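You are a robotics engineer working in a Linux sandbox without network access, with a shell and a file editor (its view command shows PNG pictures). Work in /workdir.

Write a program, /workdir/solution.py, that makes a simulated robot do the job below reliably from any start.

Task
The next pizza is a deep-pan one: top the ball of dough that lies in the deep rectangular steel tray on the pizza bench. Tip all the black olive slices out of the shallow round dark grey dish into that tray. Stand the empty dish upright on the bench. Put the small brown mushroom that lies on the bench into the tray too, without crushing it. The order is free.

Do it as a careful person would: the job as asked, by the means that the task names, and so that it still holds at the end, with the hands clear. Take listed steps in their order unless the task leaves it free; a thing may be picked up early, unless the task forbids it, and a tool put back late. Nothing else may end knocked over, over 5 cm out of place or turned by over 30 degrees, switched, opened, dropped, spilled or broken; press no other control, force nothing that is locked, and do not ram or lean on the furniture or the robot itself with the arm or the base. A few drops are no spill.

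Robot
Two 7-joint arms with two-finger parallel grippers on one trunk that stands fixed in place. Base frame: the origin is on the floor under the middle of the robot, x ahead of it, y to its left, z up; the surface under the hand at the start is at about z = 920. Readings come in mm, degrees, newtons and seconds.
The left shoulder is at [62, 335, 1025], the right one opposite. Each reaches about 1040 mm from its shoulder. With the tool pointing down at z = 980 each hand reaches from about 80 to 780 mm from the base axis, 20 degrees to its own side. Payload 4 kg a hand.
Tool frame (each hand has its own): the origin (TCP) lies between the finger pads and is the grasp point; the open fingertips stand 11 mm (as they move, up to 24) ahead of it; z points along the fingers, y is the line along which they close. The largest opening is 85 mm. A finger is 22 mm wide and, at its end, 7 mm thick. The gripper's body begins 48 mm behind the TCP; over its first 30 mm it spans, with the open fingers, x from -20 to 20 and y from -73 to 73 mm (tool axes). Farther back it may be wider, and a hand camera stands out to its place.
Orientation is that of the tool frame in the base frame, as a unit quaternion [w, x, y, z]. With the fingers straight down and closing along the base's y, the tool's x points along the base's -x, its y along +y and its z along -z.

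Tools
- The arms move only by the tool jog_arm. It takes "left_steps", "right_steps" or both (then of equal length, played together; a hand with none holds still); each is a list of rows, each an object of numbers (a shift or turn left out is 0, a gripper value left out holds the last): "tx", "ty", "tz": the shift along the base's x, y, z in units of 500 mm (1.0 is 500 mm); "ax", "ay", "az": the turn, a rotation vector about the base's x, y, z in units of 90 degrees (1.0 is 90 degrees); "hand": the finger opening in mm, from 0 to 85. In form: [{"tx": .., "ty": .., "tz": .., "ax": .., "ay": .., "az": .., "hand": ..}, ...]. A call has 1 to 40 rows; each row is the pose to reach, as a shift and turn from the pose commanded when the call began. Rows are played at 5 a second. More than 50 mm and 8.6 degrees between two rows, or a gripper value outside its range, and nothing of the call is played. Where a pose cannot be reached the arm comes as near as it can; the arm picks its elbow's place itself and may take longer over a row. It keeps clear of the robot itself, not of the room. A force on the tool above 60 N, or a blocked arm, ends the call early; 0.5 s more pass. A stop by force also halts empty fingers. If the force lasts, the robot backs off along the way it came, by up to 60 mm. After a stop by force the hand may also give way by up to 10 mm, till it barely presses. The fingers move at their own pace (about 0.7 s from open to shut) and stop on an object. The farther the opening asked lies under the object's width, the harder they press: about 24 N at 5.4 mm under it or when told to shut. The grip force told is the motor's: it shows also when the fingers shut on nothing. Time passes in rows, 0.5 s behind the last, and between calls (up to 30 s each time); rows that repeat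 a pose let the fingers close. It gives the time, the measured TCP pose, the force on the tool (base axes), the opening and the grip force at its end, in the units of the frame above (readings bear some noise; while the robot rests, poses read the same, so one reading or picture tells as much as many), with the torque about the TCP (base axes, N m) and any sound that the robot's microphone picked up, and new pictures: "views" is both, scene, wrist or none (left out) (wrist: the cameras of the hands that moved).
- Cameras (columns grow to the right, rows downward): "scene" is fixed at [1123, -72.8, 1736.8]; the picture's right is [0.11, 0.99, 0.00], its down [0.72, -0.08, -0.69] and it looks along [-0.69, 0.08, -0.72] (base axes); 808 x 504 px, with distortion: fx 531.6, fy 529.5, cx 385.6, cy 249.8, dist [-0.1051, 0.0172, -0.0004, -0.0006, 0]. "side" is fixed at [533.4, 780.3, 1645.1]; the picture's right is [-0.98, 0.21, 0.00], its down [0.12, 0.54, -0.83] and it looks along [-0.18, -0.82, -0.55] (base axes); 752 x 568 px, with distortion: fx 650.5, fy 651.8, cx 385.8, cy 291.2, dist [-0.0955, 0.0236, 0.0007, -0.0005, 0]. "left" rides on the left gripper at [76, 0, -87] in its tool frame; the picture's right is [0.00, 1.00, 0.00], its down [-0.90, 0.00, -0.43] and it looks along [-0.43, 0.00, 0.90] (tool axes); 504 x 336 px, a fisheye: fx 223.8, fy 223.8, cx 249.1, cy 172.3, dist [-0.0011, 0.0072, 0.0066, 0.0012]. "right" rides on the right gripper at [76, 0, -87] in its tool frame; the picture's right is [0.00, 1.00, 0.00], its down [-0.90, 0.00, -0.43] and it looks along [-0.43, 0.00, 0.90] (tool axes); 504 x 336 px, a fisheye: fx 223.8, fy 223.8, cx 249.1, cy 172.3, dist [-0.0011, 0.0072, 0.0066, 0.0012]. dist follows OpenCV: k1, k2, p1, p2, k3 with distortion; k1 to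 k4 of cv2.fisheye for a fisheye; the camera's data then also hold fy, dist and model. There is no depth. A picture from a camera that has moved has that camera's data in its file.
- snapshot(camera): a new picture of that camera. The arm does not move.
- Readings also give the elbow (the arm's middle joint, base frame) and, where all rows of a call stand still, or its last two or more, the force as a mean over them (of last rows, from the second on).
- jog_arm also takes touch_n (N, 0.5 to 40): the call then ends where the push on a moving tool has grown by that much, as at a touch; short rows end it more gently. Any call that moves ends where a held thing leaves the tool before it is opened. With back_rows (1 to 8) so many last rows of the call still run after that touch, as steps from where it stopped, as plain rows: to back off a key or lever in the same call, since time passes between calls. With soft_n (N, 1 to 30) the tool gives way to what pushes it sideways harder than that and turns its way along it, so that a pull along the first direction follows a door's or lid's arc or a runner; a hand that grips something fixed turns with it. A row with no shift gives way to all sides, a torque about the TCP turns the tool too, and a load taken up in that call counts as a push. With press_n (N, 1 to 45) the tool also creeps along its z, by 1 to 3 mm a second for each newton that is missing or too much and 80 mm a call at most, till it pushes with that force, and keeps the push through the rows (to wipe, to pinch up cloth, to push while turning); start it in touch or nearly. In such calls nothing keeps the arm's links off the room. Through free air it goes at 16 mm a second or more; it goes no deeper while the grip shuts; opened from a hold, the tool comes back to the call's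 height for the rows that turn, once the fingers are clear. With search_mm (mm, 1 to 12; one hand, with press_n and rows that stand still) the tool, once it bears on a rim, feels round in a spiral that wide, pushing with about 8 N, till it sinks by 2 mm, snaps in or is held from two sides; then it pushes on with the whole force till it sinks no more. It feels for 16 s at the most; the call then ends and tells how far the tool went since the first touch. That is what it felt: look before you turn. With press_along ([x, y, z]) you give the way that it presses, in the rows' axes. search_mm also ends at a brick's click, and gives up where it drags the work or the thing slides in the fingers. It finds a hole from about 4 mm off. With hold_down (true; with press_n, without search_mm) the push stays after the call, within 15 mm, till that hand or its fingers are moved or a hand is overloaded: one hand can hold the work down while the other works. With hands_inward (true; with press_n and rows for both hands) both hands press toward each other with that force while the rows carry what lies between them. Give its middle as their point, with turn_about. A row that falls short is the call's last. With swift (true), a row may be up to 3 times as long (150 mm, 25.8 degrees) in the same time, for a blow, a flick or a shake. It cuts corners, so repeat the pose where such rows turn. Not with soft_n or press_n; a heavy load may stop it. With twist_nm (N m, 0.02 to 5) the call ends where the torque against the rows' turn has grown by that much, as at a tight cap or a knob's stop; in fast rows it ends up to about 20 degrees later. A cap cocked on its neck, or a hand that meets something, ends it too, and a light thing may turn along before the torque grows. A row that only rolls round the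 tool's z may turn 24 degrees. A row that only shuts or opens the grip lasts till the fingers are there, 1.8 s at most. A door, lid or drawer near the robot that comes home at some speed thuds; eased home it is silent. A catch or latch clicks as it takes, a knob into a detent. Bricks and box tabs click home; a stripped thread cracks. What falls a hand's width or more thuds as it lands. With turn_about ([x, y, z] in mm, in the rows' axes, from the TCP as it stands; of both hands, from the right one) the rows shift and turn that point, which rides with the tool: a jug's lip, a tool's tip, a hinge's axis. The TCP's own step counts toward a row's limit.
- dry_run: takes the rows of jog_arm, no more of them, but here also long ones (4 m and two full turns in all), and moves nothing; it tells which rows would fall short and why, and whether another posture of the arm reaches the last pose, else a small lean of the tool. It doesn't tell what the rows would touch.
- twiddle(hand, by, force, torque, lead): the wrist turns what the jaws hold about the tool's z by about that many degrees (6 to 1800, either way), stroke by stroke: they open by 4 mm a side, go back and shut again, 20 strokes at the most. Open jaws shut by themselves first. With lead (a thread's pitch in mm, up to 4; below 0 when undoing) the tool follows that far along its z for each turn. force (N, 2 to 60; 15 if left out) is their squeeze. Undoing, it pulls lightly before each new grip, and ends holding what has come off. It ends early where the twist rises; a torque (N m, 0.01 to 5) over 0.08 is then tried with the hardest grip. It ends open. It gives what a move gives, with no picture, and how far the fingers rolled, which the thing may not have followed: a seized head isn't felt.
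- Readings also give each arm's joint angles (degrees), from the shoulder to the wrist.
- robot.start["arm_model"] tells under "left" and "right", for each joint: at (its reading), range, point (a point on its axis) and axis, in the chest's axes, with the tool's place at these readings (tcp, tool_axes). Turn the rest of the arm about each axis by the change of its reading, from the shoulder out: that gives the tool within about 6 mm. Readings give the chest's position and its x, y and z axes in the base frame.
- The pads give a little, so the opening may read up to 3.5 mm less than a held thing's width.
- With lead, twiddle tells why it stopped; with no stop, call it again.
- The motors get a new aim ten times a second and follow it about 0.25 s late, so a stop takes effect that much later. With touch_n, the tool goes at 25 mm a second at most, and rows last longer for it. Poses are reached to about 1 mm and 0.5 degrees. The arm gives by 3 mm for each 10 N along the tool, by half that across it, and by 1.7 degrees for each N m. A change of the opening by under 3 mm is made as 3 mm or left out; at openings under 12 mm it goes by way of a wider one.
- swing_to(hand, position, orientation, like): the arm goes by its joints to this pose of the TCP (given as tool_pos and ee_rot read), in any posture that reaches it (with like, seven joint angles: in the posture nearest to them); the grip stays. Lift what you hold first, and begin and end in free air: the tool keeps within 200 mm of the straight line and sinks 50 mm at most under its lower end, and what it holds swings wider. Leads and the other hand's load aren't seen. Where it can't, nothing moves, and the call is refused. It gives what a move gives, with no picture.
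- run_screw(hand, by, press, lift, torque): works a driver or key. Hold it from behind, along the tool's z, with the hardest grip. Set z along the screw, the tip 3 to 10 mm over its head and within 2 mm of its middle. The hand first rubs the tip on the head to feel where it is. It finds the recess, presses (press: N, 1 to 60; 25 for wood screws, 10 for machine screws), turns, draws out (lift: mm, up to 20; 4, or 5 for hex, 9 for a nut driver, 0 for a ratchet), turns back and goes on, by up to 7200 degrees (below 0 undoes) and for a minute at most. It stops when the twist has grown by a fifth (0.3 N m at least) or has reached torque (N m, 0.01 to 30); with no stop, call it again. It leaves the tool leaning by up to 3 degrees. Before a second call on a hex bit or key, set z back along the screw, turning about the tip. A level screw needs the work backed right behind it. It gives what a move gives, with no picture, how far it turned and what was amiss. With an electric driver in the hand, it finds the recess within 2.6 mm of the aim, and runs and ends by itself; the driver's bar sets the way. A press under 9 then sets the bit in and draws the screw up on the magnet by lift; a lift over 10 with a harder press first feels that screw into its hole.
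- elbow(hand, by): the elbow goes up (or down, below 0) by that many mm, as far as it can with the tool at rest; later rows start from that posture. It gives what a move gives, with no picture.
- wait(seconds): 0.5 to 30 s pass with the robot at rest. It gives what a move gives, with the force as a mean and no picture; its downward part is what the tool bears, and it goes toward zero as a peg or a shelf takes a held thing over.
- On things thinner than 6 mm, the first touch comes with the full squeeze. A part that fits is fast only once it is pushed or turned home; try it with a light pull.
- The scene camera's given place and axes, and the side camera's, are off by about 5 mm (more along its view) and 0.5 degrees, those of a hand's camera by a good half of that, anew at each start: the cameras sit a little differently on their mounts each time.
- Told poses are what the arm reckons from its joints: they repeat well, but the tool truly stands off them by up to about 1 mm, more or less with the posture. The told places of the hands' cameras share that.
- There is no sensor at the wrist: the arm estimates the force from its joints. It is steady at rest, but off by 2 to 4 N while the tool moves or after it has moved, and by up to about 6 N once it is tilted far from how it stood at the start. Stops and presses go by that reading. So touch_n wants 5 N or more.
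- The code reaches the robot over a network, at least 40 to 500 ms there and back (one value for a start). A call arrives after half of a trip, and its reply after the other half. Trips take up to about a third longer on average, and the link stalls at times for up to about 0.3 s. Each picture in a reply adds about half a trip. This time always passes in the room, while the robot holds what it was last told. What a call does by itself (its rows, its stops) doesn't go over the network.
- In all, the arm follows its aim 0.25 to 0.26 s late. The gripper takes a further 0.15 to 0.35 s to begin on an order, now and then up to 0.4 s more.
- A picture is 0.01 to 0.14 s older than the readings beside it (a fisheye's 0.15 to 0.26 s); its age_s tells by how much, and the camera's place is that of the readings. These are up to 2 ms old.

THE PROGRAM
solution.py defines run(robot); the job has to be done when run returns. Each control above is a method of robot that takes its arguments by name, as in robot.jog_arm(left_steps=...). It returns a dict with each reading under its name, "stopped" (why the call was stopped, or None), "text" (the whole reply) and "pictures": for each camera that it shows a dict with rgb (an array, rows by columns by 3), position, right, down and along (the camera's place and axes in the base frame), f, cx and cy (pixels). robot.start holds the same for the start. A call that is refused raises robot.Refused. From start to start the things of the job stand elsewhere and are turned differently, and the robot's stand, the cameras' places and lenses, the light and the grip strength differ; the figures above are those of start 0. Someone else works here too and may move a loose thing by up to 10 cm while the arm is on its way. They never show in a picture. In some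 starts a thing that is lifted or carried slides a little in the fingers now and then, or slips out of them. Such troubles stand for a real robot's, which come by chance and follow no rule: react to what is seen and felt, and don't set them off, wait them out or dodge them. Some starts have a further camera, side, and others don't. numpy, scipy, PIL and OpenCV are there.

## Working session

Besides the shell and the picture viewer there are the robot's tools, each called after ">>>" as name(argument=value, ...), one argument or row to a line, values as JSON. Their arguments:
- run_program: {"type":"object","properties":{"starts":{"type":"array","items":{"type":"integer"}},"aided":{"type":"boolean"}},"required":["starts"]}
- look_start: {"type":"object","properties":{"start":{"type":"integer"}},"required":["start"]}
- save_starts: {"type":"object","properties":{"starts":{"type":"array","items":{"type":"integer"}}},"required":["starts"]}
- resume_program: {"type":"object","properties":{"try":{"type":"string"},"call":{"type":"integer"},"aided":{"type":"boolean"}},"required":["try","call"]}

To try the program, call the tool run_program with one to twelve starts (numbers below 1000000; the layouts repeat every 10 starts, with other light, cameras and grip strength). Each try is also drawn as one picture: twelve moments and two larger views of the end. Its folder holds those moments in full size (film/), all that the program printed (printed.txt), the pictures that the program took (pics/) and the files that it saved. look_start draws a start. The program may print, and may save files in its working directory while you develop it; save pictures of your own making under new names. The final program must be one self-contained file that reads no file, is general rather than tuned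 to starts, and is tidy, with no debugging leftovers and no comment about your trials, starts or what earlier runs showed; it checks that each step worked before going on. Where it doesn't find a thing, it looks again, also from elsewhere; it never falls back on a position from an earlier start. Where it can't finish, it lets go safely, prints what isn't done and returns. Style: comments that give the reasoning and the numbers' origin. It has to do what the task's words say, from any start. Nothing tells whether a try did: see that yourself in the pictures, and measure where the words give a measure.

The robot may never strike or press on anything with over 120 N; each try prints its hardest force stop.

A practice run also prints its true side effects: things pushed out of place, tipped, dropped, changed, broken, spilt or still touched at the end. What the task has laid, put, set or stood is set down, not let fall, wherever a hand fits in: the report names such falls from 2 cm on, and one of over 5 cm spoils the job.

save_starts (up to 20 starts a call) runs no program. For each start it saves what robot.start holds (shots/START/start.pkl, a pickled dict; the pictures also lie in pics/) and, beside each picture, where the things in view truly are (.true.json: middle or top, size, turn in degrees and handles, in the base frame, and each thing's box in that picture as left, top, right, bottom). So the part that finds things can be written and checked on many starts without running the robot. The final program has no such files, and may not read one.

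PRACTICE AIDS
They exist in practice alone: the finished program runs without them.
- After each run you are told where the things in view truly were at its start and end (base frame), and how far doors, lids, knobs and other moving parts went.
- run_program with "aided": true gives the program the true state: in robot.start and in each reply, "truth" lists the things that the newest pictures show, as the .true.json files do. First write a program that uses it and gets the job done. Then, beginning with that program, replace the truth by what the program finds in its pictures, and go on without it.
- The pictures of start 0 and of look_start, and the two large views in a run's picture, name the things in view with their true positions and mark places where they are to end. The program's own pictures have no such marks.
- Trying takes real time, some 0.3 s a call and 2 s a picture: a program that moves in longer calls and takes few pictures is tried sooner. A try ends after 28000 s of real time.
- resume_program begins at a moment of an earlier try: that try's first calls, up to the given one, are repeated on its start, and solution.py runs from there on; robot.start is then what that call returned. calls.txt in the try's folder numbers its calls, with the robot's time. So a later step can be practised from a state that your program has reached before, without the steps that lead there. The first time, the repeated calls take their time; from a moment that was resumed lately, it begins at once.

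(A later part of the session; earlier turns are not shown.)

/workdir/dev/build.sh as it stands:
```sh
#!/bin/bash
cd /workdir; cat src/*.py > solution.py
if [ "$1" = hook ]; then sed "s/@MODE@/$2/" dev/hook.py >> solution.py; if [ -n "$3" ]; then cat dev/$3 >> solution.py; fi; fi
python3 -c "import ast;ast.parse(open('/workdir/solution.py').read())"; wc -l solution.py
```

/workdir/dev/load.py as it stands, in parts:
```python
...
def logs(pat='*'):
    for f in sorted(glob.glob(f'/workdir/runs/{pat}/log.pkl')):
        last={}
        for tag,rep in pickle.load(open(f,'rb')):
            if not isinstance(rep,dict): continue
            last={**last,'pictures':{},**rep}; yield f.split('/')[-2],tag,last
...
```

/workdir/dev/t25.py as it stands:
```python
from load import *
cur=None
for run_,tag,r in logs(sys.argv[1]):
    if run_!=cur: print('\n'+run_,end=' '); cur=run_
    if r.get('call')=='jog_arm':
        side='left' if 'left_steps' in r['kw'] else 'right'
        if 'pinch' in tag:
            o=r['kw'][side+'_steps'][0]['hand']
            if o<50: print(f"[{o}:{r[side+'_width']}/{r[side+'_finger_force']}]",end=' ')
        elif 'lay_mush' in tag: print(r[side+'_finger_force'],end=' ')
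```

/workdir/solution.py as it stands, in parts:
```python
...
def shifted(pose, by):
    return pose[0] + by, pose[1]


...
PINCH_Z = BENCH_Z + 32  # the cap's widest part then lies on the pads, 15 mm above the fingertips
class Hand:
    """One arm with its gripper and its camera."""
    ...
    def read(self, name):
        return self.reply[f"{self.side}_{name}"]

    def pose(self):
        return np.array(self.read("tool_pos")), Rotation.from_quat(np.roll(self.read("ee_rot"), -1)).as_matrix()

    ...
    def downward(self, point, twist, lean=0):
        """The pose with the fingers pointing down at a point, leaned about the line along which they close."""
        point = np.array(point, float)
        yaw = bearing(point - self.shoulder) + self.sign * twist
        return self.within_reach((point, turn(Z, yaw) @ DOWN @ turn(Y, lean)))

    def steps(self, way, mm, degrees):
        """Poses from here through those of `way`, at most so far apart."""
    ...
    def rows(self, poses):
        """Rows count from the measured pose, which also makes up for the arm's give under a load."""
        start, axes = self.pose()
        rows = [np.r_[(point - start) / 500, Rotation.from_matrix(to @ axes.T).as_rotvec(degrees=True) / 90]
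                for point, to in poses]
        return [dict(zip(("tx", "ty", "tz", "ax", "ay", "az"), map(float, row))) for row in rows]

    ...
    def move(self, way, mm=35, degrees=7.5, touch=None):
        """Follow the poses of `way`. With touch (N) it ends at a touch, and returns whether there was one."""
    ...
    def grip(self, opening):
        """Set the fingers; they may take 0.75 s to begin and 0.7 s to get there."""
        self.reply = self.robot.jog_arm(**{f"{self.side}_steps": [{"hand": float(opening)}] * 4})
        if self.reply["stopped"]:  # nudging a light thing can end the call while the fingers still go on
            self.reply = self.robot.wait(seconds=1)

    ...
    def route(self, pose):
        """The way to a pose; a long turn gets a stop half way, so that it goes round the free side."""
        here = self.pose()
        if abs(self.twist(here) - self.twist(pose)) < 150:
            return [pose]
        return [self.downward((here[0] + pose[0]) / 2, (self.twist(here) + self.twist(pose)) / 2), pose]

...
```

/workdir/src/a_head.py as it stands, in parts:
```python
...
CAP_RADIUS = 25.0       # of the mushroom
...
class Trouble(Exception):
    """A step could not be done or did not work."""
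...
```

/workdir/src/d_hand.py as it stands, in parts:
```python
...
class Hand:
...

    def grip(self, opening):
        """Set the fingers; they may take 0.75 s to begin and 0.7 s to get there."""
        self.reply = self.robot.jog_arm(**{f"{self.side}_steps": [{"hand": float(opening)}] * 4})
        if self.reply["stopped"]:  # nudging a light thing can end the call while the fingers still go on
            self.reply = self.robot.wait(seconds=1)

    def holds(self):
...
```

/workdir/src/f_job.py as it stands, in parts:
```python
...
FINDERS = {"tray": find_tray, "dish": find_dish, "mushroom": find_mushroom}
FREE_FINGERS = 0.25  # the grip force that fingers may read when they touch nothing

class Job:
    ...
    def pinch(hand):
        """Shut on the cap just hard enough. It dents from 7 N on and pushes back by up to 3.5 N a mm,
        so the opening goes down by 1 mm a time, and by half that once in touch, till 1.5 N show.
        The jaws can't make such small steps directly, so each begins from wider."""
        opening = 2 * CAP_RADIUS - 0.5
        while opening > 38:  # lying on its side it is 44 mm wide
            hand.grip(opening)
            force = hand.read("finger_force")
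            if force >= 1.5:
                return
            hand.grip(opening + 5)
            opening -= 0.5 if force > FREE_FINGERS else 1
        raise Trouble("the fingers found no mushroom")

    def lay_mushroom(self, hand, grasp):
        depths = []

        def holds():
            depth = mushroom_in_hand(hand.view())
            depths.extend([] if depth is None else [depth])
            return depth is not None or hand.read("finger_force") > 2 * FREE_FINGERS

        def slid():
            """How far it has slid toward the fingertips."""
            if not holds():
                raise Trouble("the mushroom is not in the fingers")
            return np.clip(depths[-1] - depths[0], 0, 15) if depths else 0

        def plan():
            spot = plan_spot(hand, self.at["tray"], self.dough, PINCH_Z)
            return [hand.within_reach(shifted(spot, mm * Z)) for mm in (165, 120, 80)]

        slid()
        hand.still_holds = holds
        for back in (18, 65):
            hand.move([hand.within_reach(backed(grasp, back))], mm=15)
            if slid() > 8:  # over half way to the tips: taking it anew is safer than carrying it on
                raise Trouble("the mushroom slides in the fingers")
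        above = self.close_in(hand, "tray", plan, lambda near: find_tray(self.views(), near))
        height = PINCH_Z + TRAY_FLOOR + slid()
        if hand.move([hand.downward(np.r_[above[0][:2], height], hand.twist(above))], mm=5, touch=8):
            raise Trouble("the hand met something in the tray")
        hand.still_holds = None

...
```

```bash
cd /workdir && cat dev/e1.py; cat runs/027_start24/printed.txt | cut -c1-600; ls runs/027_start24; cd dev; python3 t25.py '02[345]_*' | cut -c1-250
```

```text
def run(robot):
    def g(o, n=4):
        r = robot.jog_arm(left_steps=[{"hand": float(o)}] * n)
        print(f"{r['time_s']:.1f} ask {o}: {r['left_width']}/{r['left_finger_force']}", 'STOP' if r['stopped'] else '', end=' | ')
        return r
    def w(n):
        for _ in range(n):
            r = robot.wait(seconds=0.5); print(f"{r['left_width']}/{r['left_finger_force']}", end=' ')
        print()
    for o in (49.5, 48.5, 48.0, 47.0):
        g(o, 1); w(8); g(o + 5); print()
    for o in (48.5, 48, 47.5, 47):
        g(o, 1); w(4); g(o + 5); print()
    r = g(72); print(r['text'])
21.6 ask 49.5: 49.2/0.0  | 49.2/0.1 49.2/0.0 49.2/0.0 49.2/0.1 49.2/0.1 49.2/0.1 49.2/0.1 49.2/0.1 
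31.9 ask 54.5: 54.4/0.1  | 
33.1 ask 48.5: 48.8/0.7  | 48.8/0.5 48.8/0.4 48.8/0.6 48.8/0.7 48.8/0.6 48.8/0.7 48.8/1.0 48.8/0.2 
43.6 ask 53.5: 53.6/0.0  | 
44.6 ask 48.0: 48.8/0.2  | 48.8/0.3 48.8/0.5 48.8/0.5 48.8/0.6 48.8/0.1 48.8/0.4 48.8/0.0 48.8/0.6 
54.9 ask 53.0: 53.6/0.0  | 
56.7 ask 47.0: 50.3/0.1 STOP | 46.6/0.1 46.6/0.1 46.6/0.2 46.6/0.1 46.6/0.0 46.6/0.0 46.6/0.0 46.6/0.1 
67.3 ask 52.0: 52.2/0.1  | 
68.6 ask 48.5: 48.8/0.1  | 48.8/0.1 48.8/0.1 48.8/0.0 48.8/0.0 
74.8 ask 53.5: 54.0/0.1  | 
76.0 ask 48: 48.1/0.1  | 48.1/0.0 48.1/0.1 48.1/0.0 48.1/0.2 
82.1 ask 53: 52.9/0.1  | 
83.2 ask 47.5: 48.1/0.0  | 48.1/0.1 48.1/0.1 48.1/0.2 48.1/0.0 
89.3 ask 52.5: 52.9/0.0  | 
90.5 ask 47: 46.6/0.1  | 46.6/0.0 46.6/0.0 46.6/0.0 46.6/0.0 
96.4 ask 52: 52.2/0.0  | 
98.4 ask 72: 72.2/0.0  | time_s: 98.4
left_tool_pos: [584.8, 266.2, 951.4]
left_ee_rot: [0.001, 0.857, 0.515, -0.002]
left_ft_force: [0.1, 0.2, -0.1]
left_mean force: [-0.05, 0.32, -0.14]
left_moment: [-0.17, 0.01, 0.0]
left_width: 72.2
left_finger_force: 0.0
left_joint angles: [25.5, 36.3, 33.4, 77.8, -20.2, 71.8, -53.0]
left_elbow: [290.1, 226.8, 1362.0]
right_tool_pos: [339.8, -370.0, 1200.1]
right_ee_rot: [0.0, 0.32, 0.947, -0.001]
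right_ft_force: [-1.0, -0.1, 1.0]
right_mean force: [-0.93, -0.01, 0.88]
right_moment: [-0.02, -0.08, -0.03]
right_width: 85.1
right_finger_force: 0.0
right_joint angles: [-1.9, -3.5, 5.8, 81.6, 0.5, 101.9, 150.5]
right_elbow: [33.9, -335.1, 1444.7]
left joints allow a turn about the tool's z of: [280.0, -150.0]
chest position: [-0.1, 0.1, 1024.9]
chest axes: [[1.0, 0.0, 0.0], [0.0, 1.0, 0.0], [0.0, 0.0, 1.0]]
calls.txt
film
film.png
pics
printed.txt
solution.py

023_start1 [49.5:49.2/0.0] [48.5:48.3/0.1] [47.5:48.1/0.9] [46.5:46.5/4.2] 4.8 4.6 4.4 4.3 4.7 4.6 
023_start3 [49.5:49.3/0.0] [48.5:49.0/0.0] [47.5:47.9/1.2] 1.1 1.6 1.3 1.4 0.8 1.4 
023_start7 [49.5:49.7/0.6] [48.5:49.1/0.8] [47.5:51.3/0.0] [46.5:47.2/1.2] 1.6 1.8 1.0 1.0 1.1 1.4 1.5 
023_start8 [49.5:49.2/0.7] [48.5:48.9/0.4] [47.5:48.9/1.6] 1.0 1.5 1.2 1.2 1.4 0.9 
024_start0 [49.5:49.2/0.0] [48.5:48.8/0.3] [47.5:48.4/1.4] 1.4 1.3 1.4 1.4 1.5 1.9 
024_start2 [49.5:49.1/0.0] [48.5:48.8/1.7] 1.0 0.6 0.7 0.1 0.8 0.8 
024_start4 [49.5:49.3/0.0] [48.5:48.7/0.9] [47.5:48.4/1.2] 0.9 1.0 1.6 1.2 0.2 2.1 
024_start5 [49.5:49.3/0.0] [48.5:48.3/0.1] [47.5:47.7/0.5] [46.5:47.4/1.0] 0.4 1.0 1.5 1.2 0.6 0.7 
024_start6 [49.5:49.7/0.5] [48.5:48.8/0.9] [47.5:48.1/4.3] 1.2 1.2 1.2 1.4 1.2 1.1 
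024_start9 [49.5:49.1/0.1] [48.5:48.4/0.1] [47.5:47.5/0.1] [46.5:47.2/1.1] 1.0 1.1 0.5 1.0 0.7 0.4 
025_start10 [49.5:49.2/0.1] [48.5:48.8/0.9] [47.5:48.4/1.5] 0.7 1.1 0.5 0.6 1.2 1.0 
025_start11 [49.5:49.2/0.0] [48.5:48.4/0.1] [47.5:48.0/1.0] 0.9 1.3 0.6 0.9 0.9 1.6 
025_start12 [49.5:49.2/0.3] [48.5:48.8/1.1] 0.5 1.1 1.0 0.3 0.5 1.0 
025_start13 [49.5:49.0/0.0] [48.5:48.6/0.8] [47.5:47.9/1.3] 1.6 1.5 1.0 1.0 1.5 1.2 
025_start14 [49.5:49.2/0.1] [48.5:48.8/0.5] [47.5:48.4/1.2] 1.3 1.2 1.2 0.9 0.5 1.3 
025_start15 [49.5:49.2/0.0] [48.5:48.5/0.0] [47.5:47.7/0.0] [46.5:46.6/1.3] 1.7 1.0 1.1 1.0 0.7 1.1 
025_start16 [49.5:49.2/0.0] [48.5:48.8/0.9] [47.5:48.4/1.4] 1.3 0.4 1.4 1.8 1.0 1.7 
025_start17 [49.5:49.5/0.3] [48.5:48.8/1.3] 0.6 1.4 0.7 0.4 1.0 1.4 
025_start18 [49.5:49.3/0.0] [48.5:48.7/0.1] [47.5:49.6/1.1] 1.3 0.0 0.0 [49.5:49.3/0.0] [48.5:48.7/0.5] [47.5:48.4/1.0] 1.2 1.0 1.2 1.0 1.0 0.7 
025_start19 [49.5:49.1/0.0] [48.5:48.4/0.0] [47.5:47.6/0.3] [46.5:47.2/1.0] 1.2 1.6 1.2 1.5 1.2 1.5 
```

```bash
cd /workdir && cat > dev/e3.py <<'EOF'

def run(robot):
    def things(r):
        t = r['truth']; return {x['name']: x for x in (t['things'] if isinstance(t, dict) else t)}
    hand = Hand(robot, 'left')
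    m = np.array(things(robot.start)['mushroom']['centre'][:2])
    hand.grip(72)
    def depth():
        r = robot.snapshot(camera='left'); c = np.array(things(r)['mushroom']['centre'])
        return c
    for twist, T in ((50, 0.3), (90, 0.5), (130, 0.3), (170, 0.5), (110, 0.7), (70, 0.7)):
        p = hand.downward(np.r_[m, PINCH_Z], twist)
        hand.move(hand.route(shifted(p, 70 * Z)) + [p])
        out = []; ask = 50.0
        while ask > 44:
            r = hand.reply = robot.jog_arm(left_steps=[{"hand": ask + 5}] + [{"hand": ask}] * 3)
            st = 'STOP' if r['stopped'] else ''
            F = [r['left_finger_force']]
            if F[0] > 0.15 or st:
                for _ in range(3):
                    r = hand.reply = robot.wait(seconds=0.5); F.append(r['left_finger_force'])
            out.append(f"{ask}:{r['left_width']}/{np.mean(F):.2f}{st}" + ('!!!' if max(F) > 5 else ''))
            if np.mean(F) >= T and len(F) > 1: break
            ask -= 0.25
        c0 = depth() - hand.pose()[0]
        stops = 0; FF = []
        for q in (shifted(p, 18 * Z), shifted(p, 45 * Z), shifted(p, np.array([-20, 120, 45])), shifted(p, 45 * Z), shifted(p, np.array([-20, 120, 45])), shifted(p, 45 * Z), shifted(p, 10 * Z)):
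            for _ in range(5):
                r = hand.reply = robot.jog_arm(left_steps=hand.rows(hand.steps([q], 30, 7)))
                FF.append(r['left_finger_force'])
                if not r['stopped']: break
                stops += 1
        c1 = depth() - hand.pose()[0]
        hand.move([shifted(p, max(0, c0[2] - c1[2]) * Z * (c0[2] - c1[2] < 8))], mm=5)
        hand.grip(72); m = depth()[:2]
        print(twist, T, ' '.join(out[-4:]), f"n={len(out)} | carry {np.mean(FF):.2f} max {max(FF)} stops {stops} slide {np.round(c1 - c0, 1)}", 'EVENT' if any('STOP' in o or '!!!' in o for o in out) else '')
        hand.move([shifted(p, 70 * Z)])
EOF
cat src/*.py dev/e3.py > solution.py; python3 -c "import ast;ast.parse(open('solution.py').read())"
```

```text
(no output)
```

>>> run_program(
  starts=[20,21,25,27,28,18],
  aided=true,
)

```text
start 20: the program ran to its end; ended at 307 s after 183 calls; force stops 0; side effects: none; picture: runs/029_start20/film.png
truly, at the start (base frame, mm): stoneware dish middle [376.0, -92.0, 943.0], turned 98.0 degrees; dough tray middle [660.0, -30.0, 970.0], turned 90.0 degrees; pizza bench top [677.0, -360.0, 920.0], turned 90.0 degrees; mushroom middle [316.0, 215.0, 942.0], turned -165.0 degrees
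truly, at the end (base frame, mm): stoneware dish middle [376.0, -92.0, 943.0], turned 98.0 degrees; dough tray middle [660.0, -30.0, 970.0], turned 90.0 degrees; pizza bench top [677.0, -360.0, 920.0], turned 90.0 degrees; mushroom middle [315.0, 214.0, 942.0], turned -165.0 degrees; sauce ladle middle [365.0, 460.0, 950.0], turned 98.0 degrees; kitchen scale tare button middle [549.0, 420.0, 939.0], slid to -0.0 (shut 0.0, open 2.0); serving spoon middle [455.0, 450.0, 931.0], turned 93.0 degrees; kitchen scale middle [635.0, 475.0, 929.0], turned -90.0 degrees
truly, parts that move: kitchen scale tare button slides from 0 (shut) to 2 (open) mm: -0 at the start, -0 to -0 on the way, -0 at the end
50 0.3 49.75:50.4/0.10 49.5:49.7/0.15 49.25:49.7/0.10 49.0:49.7/0.30 n=5 | carry 0.29 max 0.5 stops 0 slide [-0.6  0.2  0.1] 
90 0.5 49.25:49.2/0.10 49.0:49.2/0.00 48.75:49.2/0.10 48.5:48.8/0.65 n=7 | carry 0.54 max 1.1 stops 0 slide [ 0.5 -0.7  0.3] 
130 0.3 49.5:49.7/0.00 49.25:49.7/0.10 49.0:49.7/0.00 48.75:49.2/0.70 n=6 | carry 0.76 max 1.1 stops 0 slide [-0.7  0.2  0.8] 
170 0.5 48.0:48.1/0.10 47.75:48.1/0.00 47.5:48.1/0.00 47.25:47.6/0.73 n=12 | carry 0.44 max 0.7 stops 0 slide [ 0.3 -0.9 -0.2] 
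110 0.7 48.5:48.8/0.10 48.25:48.3/0.47 48.0:48.8/0.55 47.75:48.3/1.15 n=10 | carry 1.06 max 1.3 stops 0 slide [-0.7  0.9  0.1] 
70 0.7 48.5:49.2/0.10 48.25:48.3/0.53 48.0:48.8/0.55 47.75:48.1/0.90 n=10 | carry 1.09 max 1.4 stops 0 slide [-0.5  0.1  0.8]

start 21: the program ran to its end; ended at 252 s after 173 calls; force stops 0; side effects: none; picture: runs/029_start21/film.png
truly, at the start (base frame, mm): stoneware dish middle [350.0, -113.0, 943.0], turned 90.0 degrees; dough tray middle [610.0, -30.0, 970.0], turned 90.0 degrees; pizza bench top [627.0, -360.0, 920.0], turned 90.0 degrees; mushroom middle [337.0, 120.0, 942.0], turned 158.0 degrees
truly, at the end (base frame, mm): stoneware dish middle [350.0, -113.0, 943.0], turned 90.0 degrees; dough tray middle [610.0, -30.0, 970.0], turned 90.0 degrees; pizza bench top [627.0, -360.0, 920.0], turned 90.0 degrees; mushroom middle [335.0, 120.0, 942.0], turned 159.0 degrees; dough ball middle [640.0, -30.0, 944.0]; kitchen scale tare button middle [499.0, 420.0, 939.0], slid to -0.0 (shut 0.0, open 2.0); sauce ladle middle [315.0, 460.0, 950.0], turned 98.0 degrees; serving spoon middle [405.0, 450.0, 931.0], turned 93.0 degrees; kitchen scale middle [585.0, 475.0, 929.0], turned -90.0 degrees
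truly, parts that move: kitchen scale tare button slides from 0 (shut) to 2 (open) mm: -0 at the start, -0 to -0 on the way, -0 at the end
50 0.3 48.5:48.8/0.00 48.25:48.8/0.00 48.0:48.4/0.10 47.75:48.4/0.43 n=10 | carry 0.41 max 0.7 stops 0 slide [-0.3  0.  -0.2] 
90 0.5 48.5:48.4/0.00 48.25:48.4/0.00 48.0:48.4/0.10 47.75:48.0/0.80 n=10 | carry 0.41 max 0.8 stops 0 slide [ 0.3 -0.2 -0.7] 
130 0.3 48.75:48.8/0.00 48.5:48.8/0.10 48.25:48.8/0.00 48.0:48.4/0.33 n=9 | carry 0.39 max 0.7 stops 0 slide [0.3 0.  0.7] 
170 0.5 48.5:48.4/0.00 48.25:48.4/0.28 48.0:48.4/0.28 47.75:48.0/0.60 n=10 | carry 0.56 max 0.9 stops 0 slide [0.7 0.  0. ] 
110 0.7 49.75:49.6/0.10 49.5:49.6/0.10 49.25:49.6/0.00 49.0:49.2/0.78 n=5 | carry 0.56 max 0.9 stops 0 slide [-0.3 -0.7  0.1] 
70 0.7 49.0:49.6/0.10 48.75:48.8/0.68 48.5:49.2/0.43 48.25:48.8/1.28 n=8 | carry 0.84 max 1.1 stops 0 slide [0.8 0.1 0. ]

start 25: the program ran to its end; ended at 305 s after 172 calls; force stops 0; side effects: none; picture: runs/029_start25/film.png
truly, at the start (base frame, mm): stoneware dish middle [400.0, -63.0, 943.0], turned 90.0 degrees; dough tray middle [660.0, 20.0, 970.0], turned 90.0 degrees; pizza bench top [677.0, -310.0, 920.0], turned 90.0 degrees; mushroom middle [481.0, 229.0, 942.0], turned 111.0 degrees
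truly, at the end (base frame, mm): stoneware dish middle [400.0, -63.0, 943.0], turned 90.0 degrees; dough tray middle [660.0, 20.0, 970.0], turned 90.0 degrees; pizza bench top [677.0, -310.0, 920.0], turned 90.0 degrees; mushroom middle [480.0, 227.0, 942.0], turned 113.0 degrees; kitchen scale tare button middle [549.0, 470.0, 939.0], slid to -0.0 (shut 0.0, open 2.0); dough ball middle [690.0, 20.0, 944.0]; serving spoon middle [455.0, 500.0, 931.0], turned 93.0 degrees; kitchen scale middle [635.0, 525.0, 929.0], turned -90.0 degrees; sauce ladle middle [365.0, 510.0, 950.0], turned 98.0 degrees
truly, parts that move: kitchen scale tare button slides from 0 (shut) to 2 (open) mm: -0 at the start, -0 to -0 on the way, -0 at the end
50 0.3 49.25:49.0/0.10 49.0:49.0/0.00 48.75:49.0/0.10 48.5:48.6/0.50 n=7 | carry 0.71 max 1.2 stops 0 slide [ 0.1 -0.6  0. ] 
90 0.5 48.5:48.3/0.00 48.25:48.3/0.00 48.0:48.3/0.00 47.75:47.5/0.53 n=10 | carry 0.20 max 0.7 stops 0 slide [-0.8  0.5 -0.3] 
130 0.3 49.5:49.8/0.00 49.25:50.2/0.10 49.0:49.0/0.10 48.75:49.0/0.53 n=6 | carry 0.57 max 1.0 stops 0 slide [-0.5  0.3  0.1] 
170 0.5 49.25:49.8/0.00 49.0:49.8/0.10 48.75:49.8/0.10 48.5:48.6/0.72 n=7 | carry 0.53 max 0.9 stops 0 slide [-1.2  0.3  0.3] 
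110 0.7 47.25:47.9/0.00 47.0:47.5/0.00 46.75:47.5/0.47 46.5:46.7/0.85 n=15 | carry 1.13 max 1.5 stops 0 slide [1.1 0.8 0.3] 
70 0.7 48.0:47.9/0.00 47.75:47.9/0.00 47.5:47.9/0.47 47.25:47.1/1.00 n=12 | carry 0.69 max 1.1 stops 0 slide [0.7 0.4 1.3]

start 27: the program ran to its end; ended at 268 s after 181 calls; force stops 0; side effects: none; picture: runs/029_start27/film.png
truly, at the start (base frame, mm): stoneware dish middle [354.0, 25.0, 943.0], turned -173.0 degrees; dough tray middle [610.0, 20.0, 970.0], turned 90.0 degrees; pizza bench top [627.0, -310.0, 920.0], turned 90.0 degrees; mushroom middle [278.0, 220.0, 942.0], turned 56.0 degrees; baking paper middle [515.0, -353.0, 924.0], its own corners [[682.0, -515.0, 971.0], [683.0, -197.0, 970.0], [338.0, -178.0, 920.0], [338.0, -526.0, 921.0]], 100% lying open; pizza middle [518.0, -348.0, 923.0]; pepper strip middle [541.0, -465.0, 929.0]; top bench unit drawer middle [478.0, -290.0, 744.0], slid to 0.0 (shut 0.0, open 475.0)
truly, at the end (base frame, mm): stoneware dish middle [354.0, 25.0, 943.0], turned -173.0 degrees; dough tray middle [610.0, 20.0, 970.0], turned 90.0 degrees; pizza bench top [627.0, -310.0, 920.0], turned 90.0 degrees; mushroom middle [283.0, 221.0, 942.0], turned 55.0 degrees; baking paper middle [515.0, -353.0, 924.0], its own corners [[682.0, -515.0, 971.0], [683.0, -197.0, 970.0], [338.0, -178.0, 920.0], [338.0, -526.0, 921.0]], 100% lying open; pizza middle [518.0, -348.0, 923.0]; pepper strip middle [541.0, -465.0, 929.0]; sauce ladle middle [315.0, 510.0, 950.0], turned 98.0 degrees; kitchen scale tare button middle [499.0, 470.0, 939.0], slid to -0.0 (shut 0.0, open 2.0); serving spoon middle [405.0, 500.0, 931.0], turned 93.0 degrees; dough ball middle [640.0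, 20.0, 944.0]; kitchen scale middle [585.0, 525.0, 929.0], turned -90.0 degrees
truly, parts that move: top bench unit drawer slides from 0 (shut) to 475 (open) mm: 0 at the start, 0 to 0 on the way, 0 at the end; kitchen scale tare button slides from 0 (shut) to 2 (open) mm: -0 at the start, -0 to -0 on the way, -0 at the end
50 0.3 48.5:48.8/0.00 48.25:48.8/0.00 48.0:48.3/0.10 47.75:47.7/0.57 n=10 | carry 0.36 max 0.8 stops 0 slide [ 0.3 -0.7 -0.4] 
90 0.5 49.25:49.3/0.30 49.0:49.3/0.27 48.75:49.6/0.40 48.5:48.8/0.85 n=7 | carry 0.66 max 1.3 stops 0 slide [-0.2 -0.7  0.4] 
130 0.3 49.25:49.6/0.10 49.0:49.6/0.10 48.75:48.8/0.17 48.5:48.8/0.52 n=7 | carry 0.37 max 0.8 stops 0 slide [0.1 0.2 0.5] 
170 0.5 49.25:49.6/0.10 49.0:49.6/0.38 48.75:49.6/0.00 48.5:49.3/0.72 n=7 | carry 0.60 max 0.9 stops 0 slide [-0.6 -0.1 -0.4] 
110 0.7 49.0:49.3/0.00 48.75:49.3/0.10 48.5:49.3/0.10 48.25:48.3/0.72 n=8 | carry 0.74 max 1.4 stops 0 slide [ 0.  -0.1 -0.1] 
70 0.7 48.0:48.0/0.57 47.75:48.0/0.35 47.5:48.0/0.00 47.25:47.7/0.75 n=12 | carry 0.79 max 1.5 stops 0 slide [-0.5  0.5  0.6]

start 28: the program ran to its end; ended at 273 s after 195 calls; force stops 0; side effects: none; picture: runs/029_start28/film.png
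truly, at the start (base frame, mm): stoneware dish middle [400.0, -113.0, 943.0], turned 90.0 degrees; dough tray middle [660.0, -30.0, 970.0], turned 90.0 degrees; pizza bench top [677.0, -360.0, 920.0], turned 90.0 degrees; mushroom middle [434.0, 214.0, 942.0], turned -161.0 degrees
truly, at the end (base frame, mm): stoneware dish middle [400.0, -113.0, 943.0], turned 90.0 degrees; dough tray middle [660.0, -30.0, 970.0], turned 90.0 degrees; pizza bench top [677.0, -360.0, 920.0], turned 90.0 degrees; mushroom middle [434.0, 218.0, 942.0], turned -162.0 degrees; kitchen scale tare button middle [549.0, 420.0, 939.0], slid to -0.0 (shut 0.0, open 2.0); serving spoon middle [455.0, 450.0, 931.0], turned 93.0 degrees; sauce ladle middle [365.0, 460.0, 950.0], turned 98.0 degrees; kitchen scale middle [635.0, 475.0, 929.0], turned -90.0 degrees; dough ball middle [690.0, -30.0, 944.0]
truly, parts that move: kitchen scale tare button slides from 0 (shut) to 2 (open) mm: -0 at the start, -0 to -0 on the way, -0 at the end
50 0.3 49.25:49.2/0.27 49.0:49.2/0.28 48.75:49.2/0.00 48.5:48.8/0.98 n=7 | carry 0.81 max 1.0 stops 0 slide [ 0.  -0.6  0. ] 
90 0.5 49.25:49.5/0.00 49.0:48.8/0.47 48.75:49.2/0.30 48.5:48.8/0.88 n=7 | carry 0.91 max 1.3 stops 0 slide [-0.7 -0.3  0.3] 
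130 0.3 49.75:49.5/0.00 49.5:49.5/0.10 49.25:49.5/0.00 49.0:49.2/0.53 n=5 | carry 0.89 max 1.3 stops 0 slide [-1.  -0.5 -0.1] 
170 0.5 47.5:47.5/0.38 47.25:47.5/0.35 47.0:47.5/0.38 46.75:47.2/0.90 n=14 | carry 0.79 max 1.3 stops 0 slide [-0.3 -0.8  0.5] 
110 0.7 48.5:48.5/0.43 48.25:48.5/0.00 48.0:48.5/0.17 47.75:47.9/0.95 n=10 | carry 0.96 max 1.1 stops 0 slide [1.  0.1 0.1] 
70 0.7 48.5:48.5/0.57 48.25:48.5/0.10 48.0:48.8/0.00 47.75:47.9/0.93 n=10 | carry 1.00 max 1.6 stops 0 slide [-0.2 -0.6  0.4]

start 18: the program ran to its end; ended at 274 s after 186 calls; force stops 0; side effects: none; picture: runs/029_start18/film.png
truly, at the start (base frame, mm): stoneware dish middle [400.0, -113.0, 943.0], turned 90.0 degrees; dough tray middle [660.0, -30.0, 970.0], turned 90.0 degrees; pizza bench top [677.0, -360.0, 920.0], turned 90.0 degrees; mushroom middle [434.0, 214.0, 942.0], turned -161.0 degrees
truly, at the end (base frame, mm): stoneware dish middle [400.0, -113.0, 943.0], turned 90.0 degrees; dough tray middle [660.0, -30.0, 970.0], turned 90.0 degrees; pizza bench top [677.0, -360.0, 920.0], turned 90.0 degrees; mushroom middle [431.0, 212.0, 942.0], turned -162.0 degrees; kitchen scale tare button middle [549.0, 420.0, 939.0], slid to -0.0 (shut 0.0, open 2.0); sauce ladle middle [365.0, 460.0, 950.0], turned 98.0 degrees; serving spoon middle [455.0, 450.0, 931.0], turned 93.0 degrees; kitchen scale middle [635.0, 475.0, 929.0], turned -90.0 degrees; dough ball middle [690.0, -30.0, 944.0]
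truly, parts that move: kitchen scale tare button slides from 0 (shut) to 2 (open) mm: -0 at the start, -0 to -0 on the way, -0 at the end
50 0.3 49.5:49.3/0.10 49.25:49.3/0.10 49.0:49.3/0.10 48.75:48.7/0.53 n=6 | carry 0.71 max 1.3 stops 0 slide [ 0.  -0.1 -0.4] 
90 0.5 49.25:49.9/0.00 49.0:49.3/0.23 48.75:49.3/0.33 48.5:48.7/0.90 n=7 | carry 0.60 max 1.1 stops 0 slide [-0.2 -0.5 -0.4] 
130 0.3 49.75:49.6/0.10 49.5:49.6/0.00 49.25:49.6/0.10 49.0:49.3/0.55 n=5 | carry 0.40 max 0.8 stops 0 slide [-0.6  0.1 -0.2] 
170 0.5 48.0:48.0/0.10 47.75:48.0/0.00 47.5:48.0/0.08 47.25:47.7/0.73 n=12 | carry 0.53 max 1.0 stops 0 slide [0.8 0.3 0.1] 
110 0.7 48.0:48.4/0.00 47.75:48.0/0.58 47.5:48.4/0.10 47.25:48.0/1.00 n=12 | carry 1.00 max 1.3 stops 0 slide [ 0.7  0.2 -0.3] 
70 0.7 48.25:48.7/0.00 48.0:48.4/0.68 47.75:48.4/0.43 47.5:48.0/1.15 n=11 | carry 0.97 max 1.4 stops 0 slide [0.3 0.5 0.4]
```

```bash
cd /workdir && cp -r src dev/src_v3 && python3 - <<'EOF'
import re
def sub(path, old, new):
    s = open(path).read(); assert s.count(old) == 1, (path, old); open(path, 'w').write(s.replace(old, new))
sub('src/d_hand.py', '''    def grip(self, opening):
        """Set the fingers; they may take 0.75 s to begin and 0.7 s to get there."""
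        self.reply = self.robot.jog_arm(**{f"{self.side}_steps": [{"hand": float(opening)}] * 4})
        if self.reply["stopped"]:  # nudging a light thing can end the call while the fingers still go on
            self.reply = self.robot.wait(seconds=1)
''', '''    def grip(self, *openings):
        """Set the fingers to each opening in turn; the last row is repeated so that they settle."""
        rows = [{"hand": float(opening)} for opening in openings + openings[-1:] * 3]
        self.reply = self.robot.jog_arm(**{f"{self.side}_steps": rows})
        if self.reply["stopped"]:  # nudging a light thing can end the call while the fingers still go on
            self.reply = self.robot.wait(seconds=1)

    def squeeze(self):
        """The grip force, as the mean of four readings: a light one wavers by 0.3 N."""
        return np.mean([self.robot.wait(seconds=0.5)[f"{self.side}_finger_force"] for _ in range(4)])
''')
s = open('src/f_job.py').read()
a = s.index('        """Shut on the cap just hard enough.'); b = s.index('    def lay_mushroom')
s = s[:a] + '''        """Shut on the cap just till it is felt: 0.5 N carry it, and it dents from 7 N on.

        From a millimetre under a thing's width the jaws may press with 20 N, so the opening goes
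        down by a quarter of that a time. They can't make such small steps, so each begins from wider."""
        for opening in np.arange(2 * CAP_RADIUS, 38, -0.25):  # lying on its side it is 44 mm wide
            hand.grip(opening + 5, opening)
            if hand.read("finger_force") > FREE_FINGERS and hand.squeeze() >= 0.5:
                return
        raise Trouble("the fingers found no mushroom")

''' + s[b:]
open('src/f_job.py', 'w').write(s)
sub('src/f_job.py', 'FREE_FINGERS = 0.25  #', 'FREE_FINGERS = 0.2  #')
sub('src/f_job.py', 'hand.read("finger_force") > 2 * FREE_FINGERS', 'hand.squeeze() > FREE_FINGERS')
EOF
cat > dev/t25.py <<'EOF'
from load import *
cur=None
for run_,tag,r in logs(sys.argv[1]):
    if run_!=cur: print('\n'+run_,end=' '); cur=run_; n=0
    if 'pinch' in tag:
        side='left' if r['call']=='wait' and side=='left' or 'left_steps' in r['kw'] else 'right'
        F=r[side+'_finger_force']
        if r['call']=='jog_arm':
            o=r['kw'][side+'_steps'][-1]['hand']
            if F>0.2 or r['stopped']: print(f"[{o}:{r[side+'_width']}/{F}{' STOP' if r['stopped'] else ''}]",end=' ')
        else: print(f"({F})",end='')
    elif 'lay_mush' in tag and r.get('call')=='jog_arm': print('',r[side+'_finger_force'],end='')
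EOF
dev/build.sh hook
```

```text
1065 solution.py
```

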